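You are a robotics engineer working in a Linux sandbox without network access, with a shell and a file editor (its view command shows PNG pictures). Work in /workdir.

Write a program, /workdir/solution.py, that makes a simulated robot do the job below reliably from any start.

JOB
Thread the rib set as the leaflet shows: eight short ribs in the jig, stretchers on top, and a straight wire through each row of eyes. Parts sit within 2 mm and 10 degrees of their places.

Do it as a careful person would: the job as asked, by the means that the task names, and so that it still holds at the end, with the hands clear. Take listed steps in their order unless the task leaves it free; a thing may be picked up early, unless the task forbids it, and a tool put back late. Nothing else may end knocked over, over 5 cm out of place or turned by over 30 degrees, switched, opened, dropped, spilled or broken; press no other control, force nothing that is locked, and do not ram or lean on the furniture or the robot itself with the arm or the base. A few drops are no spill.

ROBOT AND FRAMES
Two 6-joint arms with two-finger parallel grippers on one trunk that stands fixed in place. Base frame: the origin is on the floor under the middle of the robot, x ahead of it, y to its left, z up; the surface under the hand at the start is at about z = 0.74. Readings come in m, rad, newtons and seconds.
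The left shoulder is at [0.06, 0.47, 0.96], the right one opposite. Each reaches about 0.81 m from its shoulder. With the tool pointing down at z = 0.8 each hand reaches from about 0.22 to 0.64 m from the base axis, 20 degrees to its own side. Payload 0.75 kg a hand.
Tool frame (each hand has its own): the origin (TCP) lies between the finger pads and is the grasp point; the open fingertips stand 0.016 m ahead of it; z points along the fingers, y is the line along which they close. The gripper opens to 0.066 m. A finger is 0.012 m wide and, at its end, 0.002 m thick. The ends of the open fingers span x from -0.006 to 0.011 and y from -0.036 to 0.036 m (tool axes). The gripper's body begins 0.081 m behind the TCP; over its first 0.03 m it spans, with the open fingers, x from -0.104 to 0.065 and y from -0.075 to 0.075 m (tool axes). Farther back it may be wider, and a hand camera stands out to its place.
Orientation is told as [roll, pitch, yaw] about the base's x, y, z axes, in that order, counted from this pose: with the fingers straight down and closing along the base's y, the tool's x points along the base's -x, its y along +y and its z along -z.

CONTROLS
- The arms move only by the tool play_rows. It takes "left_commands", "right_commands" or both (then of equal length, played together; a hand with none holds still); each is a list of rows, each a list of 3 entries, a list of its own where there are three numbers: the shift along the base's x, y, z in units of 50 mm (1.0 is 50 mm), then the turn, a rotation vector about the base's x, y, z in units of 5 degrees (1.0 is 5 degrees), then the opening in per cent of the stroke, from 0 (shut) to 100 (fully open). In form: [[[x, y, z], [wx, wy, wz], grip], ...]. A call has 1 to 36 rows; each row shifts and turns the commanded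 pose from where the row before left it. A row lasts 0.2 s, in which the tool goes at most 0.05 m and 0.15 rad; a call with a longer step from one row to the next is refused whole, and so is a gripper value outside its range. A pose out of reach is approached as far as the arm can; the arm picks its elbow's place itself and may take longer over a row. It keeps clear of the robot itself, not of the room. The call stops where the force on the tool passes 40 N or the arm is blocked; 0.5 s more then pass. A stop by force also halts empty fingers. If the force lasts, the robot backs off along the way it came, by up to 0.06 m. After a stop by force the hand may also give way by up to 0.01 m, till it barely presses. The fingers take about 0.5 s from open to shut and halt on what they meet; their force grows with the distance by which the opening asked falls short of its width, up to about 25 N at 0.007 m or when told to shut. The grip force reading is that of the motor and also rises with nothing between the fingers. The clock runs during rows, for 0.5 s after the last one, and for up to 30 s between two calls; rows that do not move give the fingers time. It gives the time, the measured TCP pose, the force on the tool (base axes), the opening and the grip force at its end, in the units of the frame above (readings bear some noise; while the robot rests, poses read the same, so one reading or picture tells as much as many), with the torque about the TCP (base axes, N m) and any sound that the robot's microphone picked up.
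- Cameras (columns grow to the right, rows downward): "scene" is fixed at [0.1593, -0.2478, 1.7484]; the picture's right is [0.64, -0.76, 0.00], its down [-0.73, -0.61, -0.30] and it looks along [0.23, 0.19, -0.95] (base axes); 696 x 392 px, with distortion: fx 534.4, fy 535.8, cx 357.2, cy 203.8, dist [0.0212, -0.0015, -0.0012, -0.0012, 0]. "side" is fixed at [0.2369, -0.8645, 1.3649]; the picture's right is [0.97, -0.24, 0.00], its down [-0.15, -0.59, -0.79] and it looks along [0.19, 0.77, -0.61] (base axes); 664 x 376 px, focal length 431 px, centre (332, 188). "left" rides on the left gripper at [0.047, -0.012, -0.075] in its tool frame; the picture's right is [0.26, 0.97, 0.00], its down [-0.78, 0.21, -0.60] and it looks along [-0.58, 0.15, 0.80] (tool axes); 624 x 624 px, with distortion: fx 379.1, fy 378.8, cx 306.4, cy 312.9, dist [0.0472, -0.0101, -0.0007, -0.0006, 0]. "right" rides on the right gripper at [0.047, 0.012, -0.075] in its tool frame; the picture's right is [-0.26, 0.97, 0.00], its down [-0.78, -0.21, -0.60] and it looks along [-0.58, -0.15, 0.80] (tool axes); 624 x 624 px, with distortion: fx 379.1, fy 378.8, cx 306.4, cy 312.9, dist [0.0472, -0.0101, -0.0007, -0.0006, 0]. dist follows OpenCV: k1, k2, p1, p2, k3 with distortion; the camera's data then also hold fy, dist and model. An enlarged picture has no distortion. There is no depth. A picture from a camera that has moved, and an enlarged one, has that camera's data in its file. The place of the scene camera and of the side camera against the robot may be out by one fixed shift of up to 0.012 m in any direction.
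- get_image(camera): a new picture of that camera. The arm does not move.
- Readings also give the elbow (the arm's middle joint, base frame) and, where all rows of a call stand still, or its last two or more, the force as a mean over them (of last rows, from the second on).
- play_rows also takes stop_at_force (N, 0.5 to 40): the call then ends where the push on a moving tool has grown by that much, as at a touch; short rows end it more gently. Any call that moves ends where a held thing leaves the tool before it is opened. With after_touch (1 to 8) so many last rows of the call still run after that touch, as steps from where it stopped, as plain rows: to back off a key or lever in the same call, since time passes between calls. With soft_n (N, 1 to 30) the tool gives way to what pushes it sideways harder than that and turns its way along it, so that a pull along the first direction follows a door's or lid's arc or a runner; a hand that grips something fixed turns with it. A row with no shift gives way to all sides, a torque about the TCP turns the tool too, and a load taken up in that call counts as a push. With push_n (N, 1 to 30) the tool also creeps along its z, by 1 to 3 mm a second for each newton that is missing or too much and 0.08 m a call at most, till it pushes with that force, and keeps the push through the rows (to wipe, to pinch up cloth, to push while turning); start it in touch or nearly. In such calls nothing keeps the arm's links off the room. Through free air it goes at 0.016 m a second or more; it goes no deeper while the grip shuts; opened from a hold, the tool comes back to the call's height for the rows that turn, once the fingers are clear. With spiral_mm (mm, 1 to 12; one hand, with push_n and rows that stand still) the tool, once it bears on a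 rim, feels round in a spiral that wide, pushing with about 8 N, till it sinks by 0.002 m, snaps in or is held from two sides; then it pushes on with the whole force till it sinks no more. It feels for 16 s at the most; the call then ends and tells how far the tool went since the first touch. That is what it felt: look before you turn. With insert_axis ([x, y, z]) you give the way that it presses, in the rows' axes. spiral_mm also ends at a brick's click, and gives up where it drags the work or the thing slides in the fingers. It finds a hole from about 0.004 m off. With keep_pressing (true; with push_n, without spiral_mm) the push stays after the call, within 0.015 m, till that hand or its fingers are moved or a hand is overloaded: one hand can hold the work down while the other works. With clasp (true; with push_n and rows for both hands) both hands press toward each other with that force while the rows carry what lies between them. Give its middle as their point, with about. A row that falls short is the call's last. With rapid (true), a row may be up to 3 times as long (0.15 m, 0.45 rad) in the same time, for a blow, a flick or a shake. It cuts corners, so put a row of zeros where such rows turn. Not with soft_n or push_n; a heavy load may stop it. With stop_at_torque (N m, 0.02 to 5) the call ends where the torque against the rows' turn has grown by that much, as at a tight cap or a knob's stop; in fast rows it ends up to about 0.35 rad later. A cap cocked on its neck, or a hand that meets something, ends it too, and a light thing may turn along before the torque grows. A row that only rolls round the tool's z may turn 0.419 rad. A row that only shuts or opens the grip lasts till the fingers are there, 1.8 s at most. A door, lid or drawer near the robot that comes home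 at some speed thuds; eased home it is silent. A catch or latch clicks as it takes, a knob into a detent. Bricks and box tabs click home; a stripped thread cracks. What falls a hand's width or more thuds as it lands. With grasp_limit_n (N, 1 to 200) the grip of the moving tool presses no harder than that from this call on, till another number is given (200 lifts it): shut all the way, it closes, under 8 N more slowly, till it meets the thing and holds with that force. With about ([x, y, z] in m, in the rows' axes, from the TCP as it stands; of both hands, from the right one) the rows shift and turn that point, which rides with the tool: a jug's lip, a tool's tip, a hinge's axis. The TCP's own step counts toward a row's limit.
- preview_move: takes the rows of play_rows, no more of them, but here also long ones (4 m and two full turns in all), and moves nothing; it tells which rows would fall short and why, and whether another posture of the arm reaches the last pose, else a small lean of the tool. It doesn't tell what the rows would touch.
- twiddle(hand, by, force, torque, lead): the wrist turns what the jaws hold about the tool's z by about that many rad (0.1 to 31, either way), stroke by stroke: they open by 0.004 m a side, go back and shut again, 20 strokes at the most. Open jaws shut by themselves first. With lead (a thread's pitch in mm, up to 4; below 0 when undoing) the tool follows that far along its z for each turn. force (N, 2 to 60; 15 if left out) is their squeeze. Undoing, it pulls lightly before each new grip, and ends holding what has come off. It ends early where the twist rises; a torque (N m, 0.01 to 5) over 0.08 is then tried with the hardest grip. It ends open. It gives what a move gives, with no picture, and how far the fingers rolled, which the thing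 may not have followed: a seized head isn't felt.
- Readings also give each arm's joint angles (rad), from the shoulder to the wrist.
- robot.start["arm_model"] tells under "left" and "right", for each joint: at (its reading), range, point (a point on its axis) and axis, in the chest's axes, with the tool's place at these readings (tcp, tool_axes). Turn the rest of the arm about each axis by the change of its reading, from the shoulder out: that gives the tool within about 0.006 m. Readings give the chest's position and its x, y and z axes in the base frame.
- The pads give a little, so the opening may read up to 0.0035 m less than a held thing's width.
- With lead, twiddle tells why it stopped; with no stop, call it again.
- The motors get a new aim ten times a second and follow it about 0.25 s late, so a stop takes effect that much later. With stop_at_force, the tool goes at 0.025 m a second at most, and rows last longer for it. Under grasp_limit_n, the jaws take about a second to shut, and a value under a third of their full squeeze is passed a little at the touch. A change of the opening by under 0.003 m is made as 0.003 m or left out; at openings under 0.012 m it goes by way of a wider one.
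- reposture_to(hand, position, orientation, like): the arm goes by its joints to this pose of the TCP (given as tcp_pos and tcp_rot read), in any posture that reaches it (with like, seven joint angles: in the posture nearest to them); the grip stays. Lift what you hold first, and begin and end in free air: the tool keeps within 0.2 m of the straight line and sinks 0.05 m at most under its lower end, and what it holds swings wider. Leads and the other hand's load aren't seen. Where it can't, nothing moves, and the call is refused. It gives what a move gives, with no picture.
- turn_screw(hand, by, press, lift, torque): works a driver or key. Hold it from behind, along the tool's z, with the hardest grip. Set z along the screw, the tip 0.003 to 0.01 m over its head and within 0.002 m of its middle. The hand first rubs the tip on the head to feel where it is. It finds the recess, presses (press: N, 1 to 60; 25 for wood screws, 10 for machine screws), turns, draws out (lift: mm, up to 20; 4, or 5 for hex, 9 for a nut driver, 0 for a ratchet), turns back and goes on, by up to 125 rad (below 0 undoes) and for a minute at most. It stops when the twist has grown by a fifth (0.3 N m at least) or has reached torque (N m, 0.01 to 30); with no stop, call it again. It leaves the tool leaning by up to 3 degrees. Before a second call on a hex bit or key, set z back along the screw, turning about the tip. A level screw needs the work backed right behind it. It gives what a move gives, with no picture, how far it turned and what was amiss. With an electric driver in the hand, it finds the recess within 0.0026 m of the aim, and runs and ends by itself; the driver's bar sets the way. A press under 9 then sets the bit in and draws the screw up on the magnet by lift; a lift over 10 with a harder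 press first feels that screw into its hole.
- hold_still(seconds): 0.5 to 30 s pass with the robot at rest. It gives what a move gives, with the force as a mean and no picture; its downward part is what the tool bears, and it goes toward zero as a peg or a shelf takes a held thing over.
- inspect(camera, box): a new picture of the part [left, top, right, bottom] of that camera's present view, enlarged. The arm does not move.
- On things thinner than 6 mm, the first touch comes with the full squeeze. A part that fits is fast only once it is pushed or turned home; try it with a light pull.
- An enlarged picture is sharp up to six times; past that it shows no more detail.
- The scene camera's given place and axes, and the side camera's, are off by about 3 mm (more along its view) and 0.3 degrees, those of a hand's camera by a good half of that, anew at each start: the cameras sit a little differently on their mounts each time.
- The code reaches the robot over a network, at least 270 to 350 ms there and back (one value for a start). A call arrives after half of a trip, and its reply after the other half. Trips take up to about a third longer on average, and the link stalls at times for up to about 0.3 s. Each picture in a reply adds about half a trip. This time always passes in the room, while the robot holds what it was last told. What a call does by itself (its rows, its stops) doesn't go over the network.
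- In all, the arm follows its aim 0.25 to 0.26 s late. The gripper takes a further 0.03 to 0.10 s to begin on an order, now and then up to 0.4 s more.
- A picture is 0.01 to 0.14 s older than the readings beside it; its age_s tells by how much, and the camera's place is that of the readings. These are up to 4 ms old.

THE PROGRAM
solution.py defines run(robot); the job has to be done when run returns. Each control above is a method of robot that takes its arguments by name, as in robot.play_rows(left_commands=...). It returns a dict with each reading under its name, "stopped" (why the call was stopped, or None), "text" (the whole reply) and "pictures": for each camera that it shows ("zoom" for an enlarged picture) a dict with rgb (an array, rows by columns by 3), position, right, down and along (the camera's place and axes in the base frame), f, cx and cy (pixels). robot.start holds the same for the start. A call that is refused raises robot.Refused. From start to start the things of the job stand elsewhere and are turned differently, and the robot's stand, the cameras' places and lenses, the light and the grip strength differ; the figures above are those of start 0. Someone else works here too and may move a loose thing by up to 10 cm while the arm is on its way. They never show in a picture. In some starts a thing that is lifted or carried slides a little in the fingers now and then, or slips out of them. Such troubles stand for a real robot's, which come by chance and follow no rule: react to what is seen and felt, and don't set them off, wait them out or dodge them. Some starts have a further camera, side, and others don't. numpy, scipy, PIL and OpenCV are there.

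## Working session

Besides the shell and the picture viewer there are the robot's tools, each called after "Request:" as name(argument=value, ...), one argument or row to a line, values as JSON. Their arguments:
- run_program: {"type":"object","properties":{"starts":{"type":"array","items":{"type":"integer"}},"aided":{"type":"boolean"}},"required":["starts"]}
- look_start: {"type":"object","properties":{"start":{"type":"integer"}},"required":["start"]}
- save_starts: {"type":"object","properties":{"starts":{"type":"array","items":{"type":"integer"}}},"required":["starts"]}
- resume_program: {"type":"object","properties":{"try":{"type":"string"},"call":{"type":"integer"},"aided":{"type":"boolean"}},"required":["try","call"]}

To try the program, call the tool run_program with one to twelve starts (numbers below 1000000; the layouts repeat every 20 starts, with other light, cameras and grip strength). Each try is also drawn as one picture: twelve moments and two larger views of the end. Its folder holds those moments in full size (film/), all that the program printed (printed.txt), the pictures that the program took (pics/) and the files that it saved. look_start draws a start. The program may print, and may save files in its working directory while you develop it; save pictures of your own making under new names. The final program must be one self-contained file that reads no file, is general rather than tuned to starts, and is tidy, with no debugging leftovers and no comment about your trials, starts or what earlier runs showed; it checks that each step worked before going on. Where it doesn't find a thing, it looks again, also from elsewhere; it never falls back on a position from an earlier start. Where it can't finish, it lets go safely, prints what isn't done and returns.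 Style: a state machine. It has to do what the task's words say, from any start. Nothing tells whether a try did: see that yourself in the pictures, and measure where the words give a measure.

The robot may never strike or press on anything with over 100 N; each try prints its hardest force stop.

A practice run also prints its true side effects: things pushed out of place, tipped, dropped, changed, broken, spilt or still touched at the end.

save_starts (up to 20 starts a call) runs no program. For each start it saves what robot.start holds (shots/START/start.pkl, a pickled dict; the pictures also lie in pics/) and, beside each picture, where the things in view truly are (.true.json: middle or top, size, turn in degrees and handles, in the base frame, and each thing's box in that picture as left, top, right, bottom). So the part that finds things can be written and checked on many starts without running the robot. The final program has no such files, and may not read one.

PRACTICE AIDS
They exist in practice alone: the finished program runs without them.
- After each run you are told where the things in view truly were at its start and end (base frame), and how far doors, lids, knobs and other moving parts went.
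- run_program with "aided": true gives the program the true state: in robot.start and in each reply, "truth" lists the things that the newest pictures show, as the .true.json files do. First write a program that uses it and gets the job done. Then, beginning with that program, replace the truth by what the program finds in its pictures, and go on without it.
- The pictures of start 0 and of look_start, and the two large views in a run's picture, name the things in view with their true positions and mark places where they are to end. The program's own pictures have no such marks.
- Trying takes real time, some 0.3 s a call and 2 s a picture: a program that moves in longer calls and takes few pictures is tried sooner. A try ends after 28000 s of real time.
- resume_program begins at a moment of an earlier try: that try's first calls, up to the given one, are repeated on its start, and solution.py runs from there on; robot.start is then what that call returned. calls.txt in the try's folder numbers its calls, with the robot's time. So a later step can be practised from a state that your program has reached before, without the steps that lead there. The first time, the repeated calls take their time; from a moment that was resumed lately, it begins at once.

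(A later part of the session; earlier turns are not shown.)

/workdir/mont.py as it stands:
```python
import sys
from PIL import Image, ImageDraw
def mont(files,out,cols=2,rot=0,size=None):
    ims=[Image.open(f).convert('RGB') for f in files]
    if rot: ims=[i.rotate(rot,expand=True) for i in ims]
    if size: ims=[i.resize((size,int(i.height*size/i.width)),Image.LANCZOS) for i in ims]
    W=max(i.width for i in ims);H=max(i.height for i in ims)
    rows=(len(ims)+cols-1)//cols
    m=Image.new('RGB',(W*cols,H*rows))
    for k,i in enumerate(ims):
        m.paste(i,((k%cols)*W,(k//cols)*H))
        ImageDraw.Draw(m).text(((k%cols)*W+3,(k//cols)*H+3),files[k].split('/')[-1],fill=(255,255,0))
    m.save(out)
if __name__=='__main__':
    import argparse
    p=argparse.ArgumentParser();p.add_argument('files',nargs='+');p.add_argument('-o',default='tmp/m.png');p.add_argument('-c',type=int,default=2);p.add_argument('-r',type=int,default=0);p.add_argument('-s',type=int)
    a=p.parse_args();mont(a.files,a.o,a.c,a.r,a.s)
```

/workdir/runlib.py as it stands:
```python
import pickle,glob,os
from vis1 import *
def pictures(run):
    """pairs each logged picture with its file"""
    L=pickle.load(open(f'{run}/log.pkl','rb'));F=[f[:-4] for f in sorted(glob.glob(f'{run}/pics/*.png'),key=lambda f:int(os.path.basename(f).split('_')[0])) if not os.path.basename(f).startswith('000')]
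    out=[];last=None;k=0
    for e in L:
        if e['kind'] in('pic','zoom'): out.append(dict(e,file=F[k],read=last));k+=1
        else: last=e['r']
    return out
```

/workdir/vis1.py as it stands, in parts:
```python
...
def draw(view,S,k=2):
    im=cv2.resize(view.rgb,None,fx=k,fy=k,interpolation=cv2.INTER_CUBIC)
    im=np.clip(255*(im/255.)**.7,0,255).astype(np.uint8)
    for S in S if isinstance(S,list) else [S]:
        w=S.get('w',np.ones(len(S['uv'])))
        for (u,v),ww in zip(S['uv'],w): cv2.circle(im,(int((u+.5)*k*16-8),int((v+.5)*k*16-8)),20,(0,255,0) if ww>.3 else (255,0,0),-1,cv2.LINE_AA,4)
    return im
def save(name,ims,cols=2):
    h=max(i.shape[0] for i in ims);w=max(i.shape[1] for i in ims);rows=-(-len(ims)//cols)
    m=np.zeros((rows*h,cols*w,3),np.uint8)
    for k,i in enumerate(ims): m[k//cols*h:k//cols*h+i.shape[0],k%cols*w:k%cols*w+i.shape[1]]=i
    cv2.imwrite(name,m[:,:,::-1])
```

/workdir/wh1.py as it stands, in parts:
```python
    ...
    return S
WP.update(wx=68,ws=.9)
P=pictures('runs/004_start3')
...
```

View /workdir/tmp/m.png

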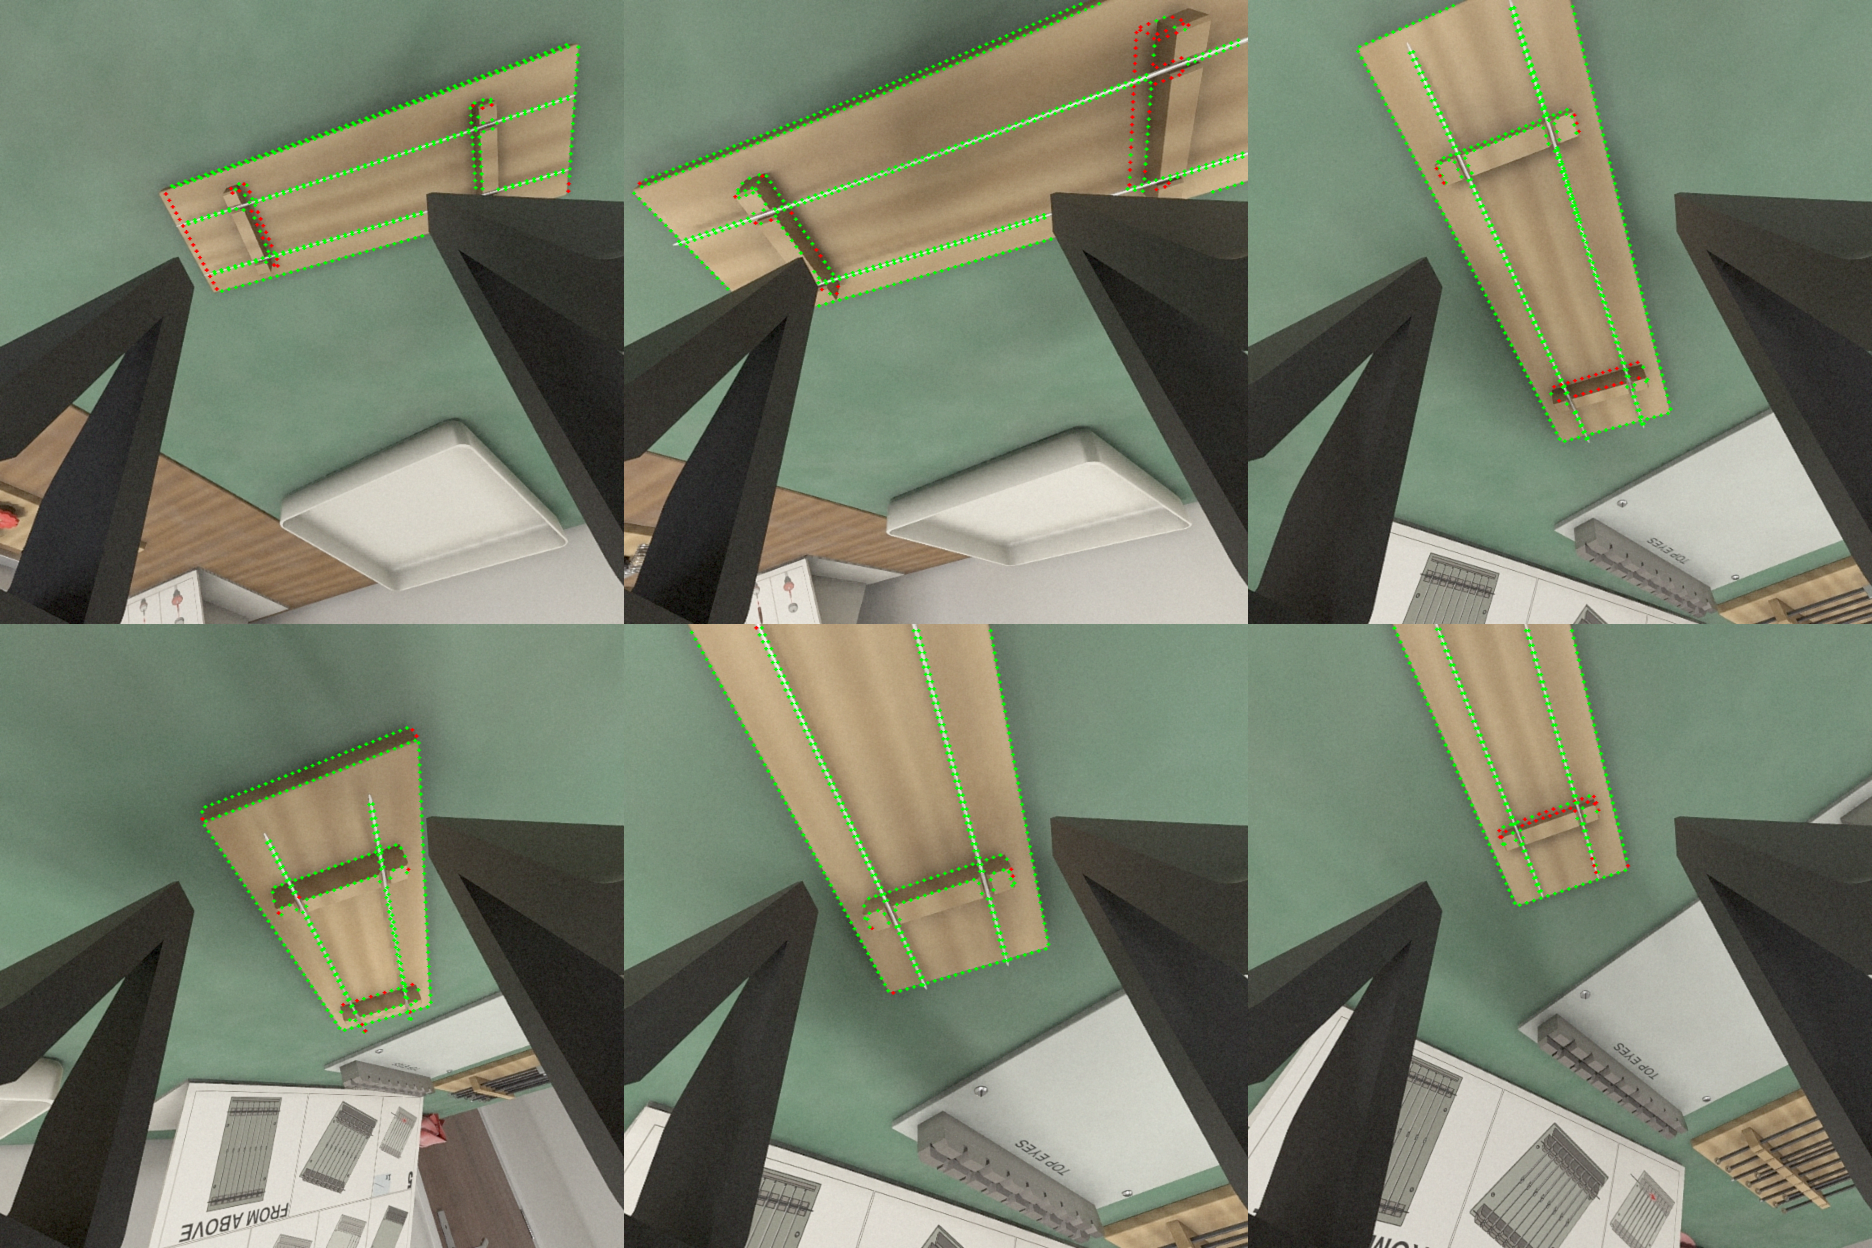

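```bash
cd /workdir; sed -i 's/WP.update(wx=68,ws=.9)/WP.update(wx=73,ws=.9)/' wh1.py; python3 wh1.py; sed -i 's/WP.update(wx=73,ws=.9)/WP.update(wx=75,ws=.9)/' wh1.py; python3 wh1.py
```

```text
0.7594813965536755
0.6756709732011359
0.8099297516136637
0.7519523698834352
0.7791177048316298
0.8445903205621919
w 0.792 step 0.453 | w 0.846 step 0.212 | w 0.815 step 0.316 | w 0.803 step 0.49 | w 0.829 step 0.409 | w 0.841 step 0.162 | w 0.844 step 0.037 | w 0.846 step 0.012 | 
WY=37.49(0.09), wb=7.54(0.23), wx=71.71(0.12), ww=2.17(0.14), wL=28.02(0.15), wz=19.67(0.30), ws=1.00(0.15), wy=17.99(0.07), wr=0.56(0.02), wzr=17.65(0.33)
0.7936280236143938
0.7066509154672439
0.7814077046337389
0.7351578982934226
0.7780194592909
0.8180804549461836
w 0.768 step 0.681 | w 0.834 step 0.448 | w 0.815 step 0.235 | w 0.802 step 0.409 | w 0.814 step 0.271 | w 0.818 step 0.164 | w 0.819 step 0.122 | w 0.822 step 0.077 | 
WY=37.31(0.10), wb=7.57(0.23), wx=73.14(0.19), ww=3.73(0.16), wL=27.83(0.14), wz=19.88(0.32), ws=0.99(0.11), wy=17.87(0.07), wr=0.56(0.02), wzr=17.86(0.32)
```

```bash
cd /workdir; sed -i 's/WP.update(wx=75,ws=.9)/WP.update(wx=70.5,ws=1,wb=7.6,wz=20,wzr=18,wf=17.4)/' wh1.py; cat >> wh1.py <<'EOF'
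ims=[]
for it,(x,y) in zip([items[i] for i in (1,1,3,4,2,0)],((545,75),(150,230),(340,260),(312,268),(260,150),(480,150))):
    ims.append(draw(it['view'],[it['S']],4)[(y-75)*4:(y+75)*4,(x-75)*4:(x+75)*4])
save('tmp/m.png',ims,3)
EOF
python3 wh1.py
```

```text
0.8256620771447114
0.7683125943717777
0.8287499965280306
0.8158485106622311
0.884235582983738
0.9017479548219893
w 0.868 step 0.547 | w 0.943 step 0.018 | w 0.914 step 0.012 | w 0.888 step 0.004 | w 0.888 step 0.013 | w 0.888 step 0.004 | w 0.888 step 0.01 | w 0.888 step 0.007 | 
WY=37.52(0.07), wb=7.58(0.22), wx=69.95(0.09), ww=3.92(0.09), wL=28.04(0.11), wz=19.68(0.26), ws=1.04(0.10), wy=18.00(0.05), wr=0.56(0.02), wzr=17.67(0.27)
```

View /workdir/tmp/m.png

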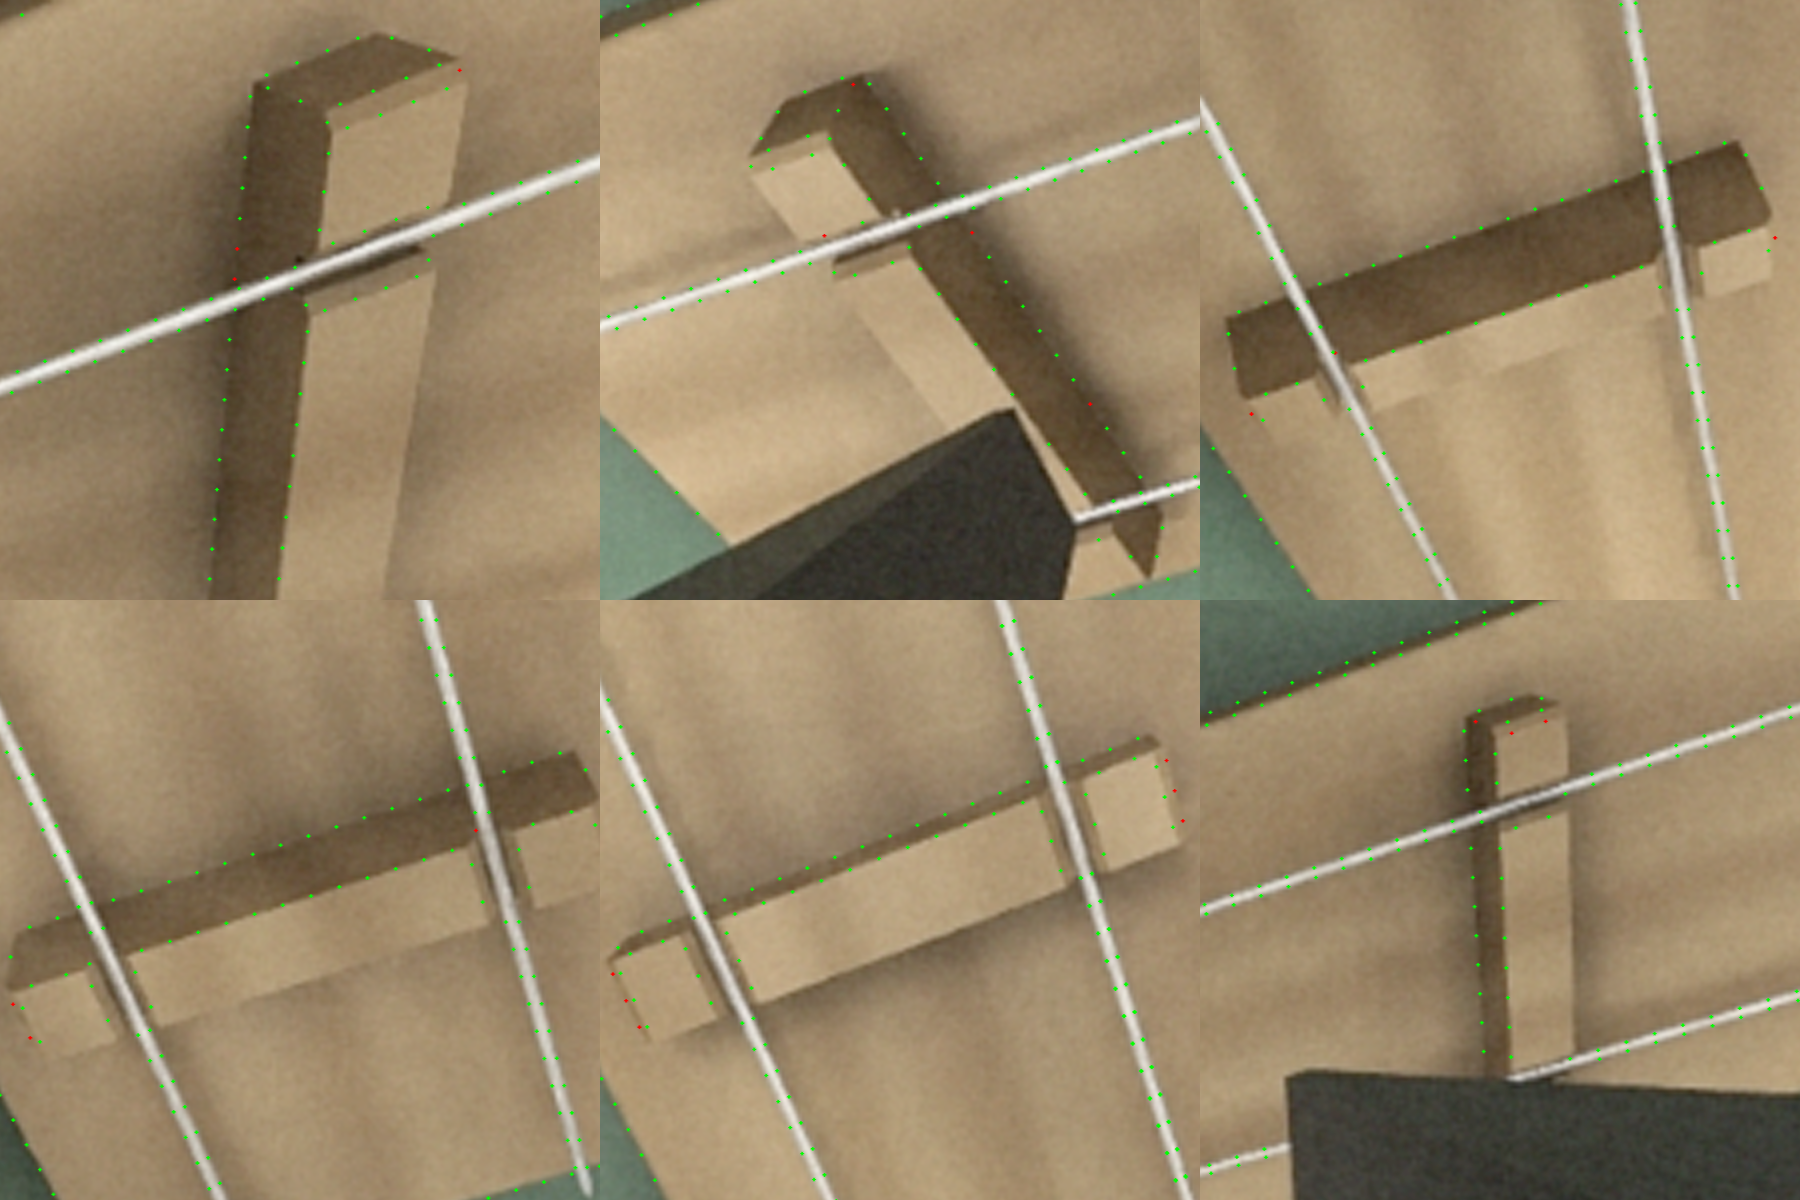

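```bash
cd /workdir; python3 -c "
from runlib import *
P=[p for p in pictures('runs/004_start3') if p['tag']=='holder'];print([p['file'][-8:] for p in P])
import mont
mont.mont([p['file']+'.png' for p in P[1:7]],'tmp/m.png',3)
"; ls runs/004_start3/film; python3 mont.py runs/004_start3/film/*0[3469]*.png -c 2 -o tmp/m1.png
```

```text
['190_left', '192_left', '194_left', '196_left', '199_left', '201_left', '203_left', '205_left']
00_0s.png
01_25s.png
02_49s.png
03_72s.png
04_94s.png
05_118s.png
06_144s.png
07_182s.png
08_232s.png
09_286s.png
10_354s.png
11_431s.png
```

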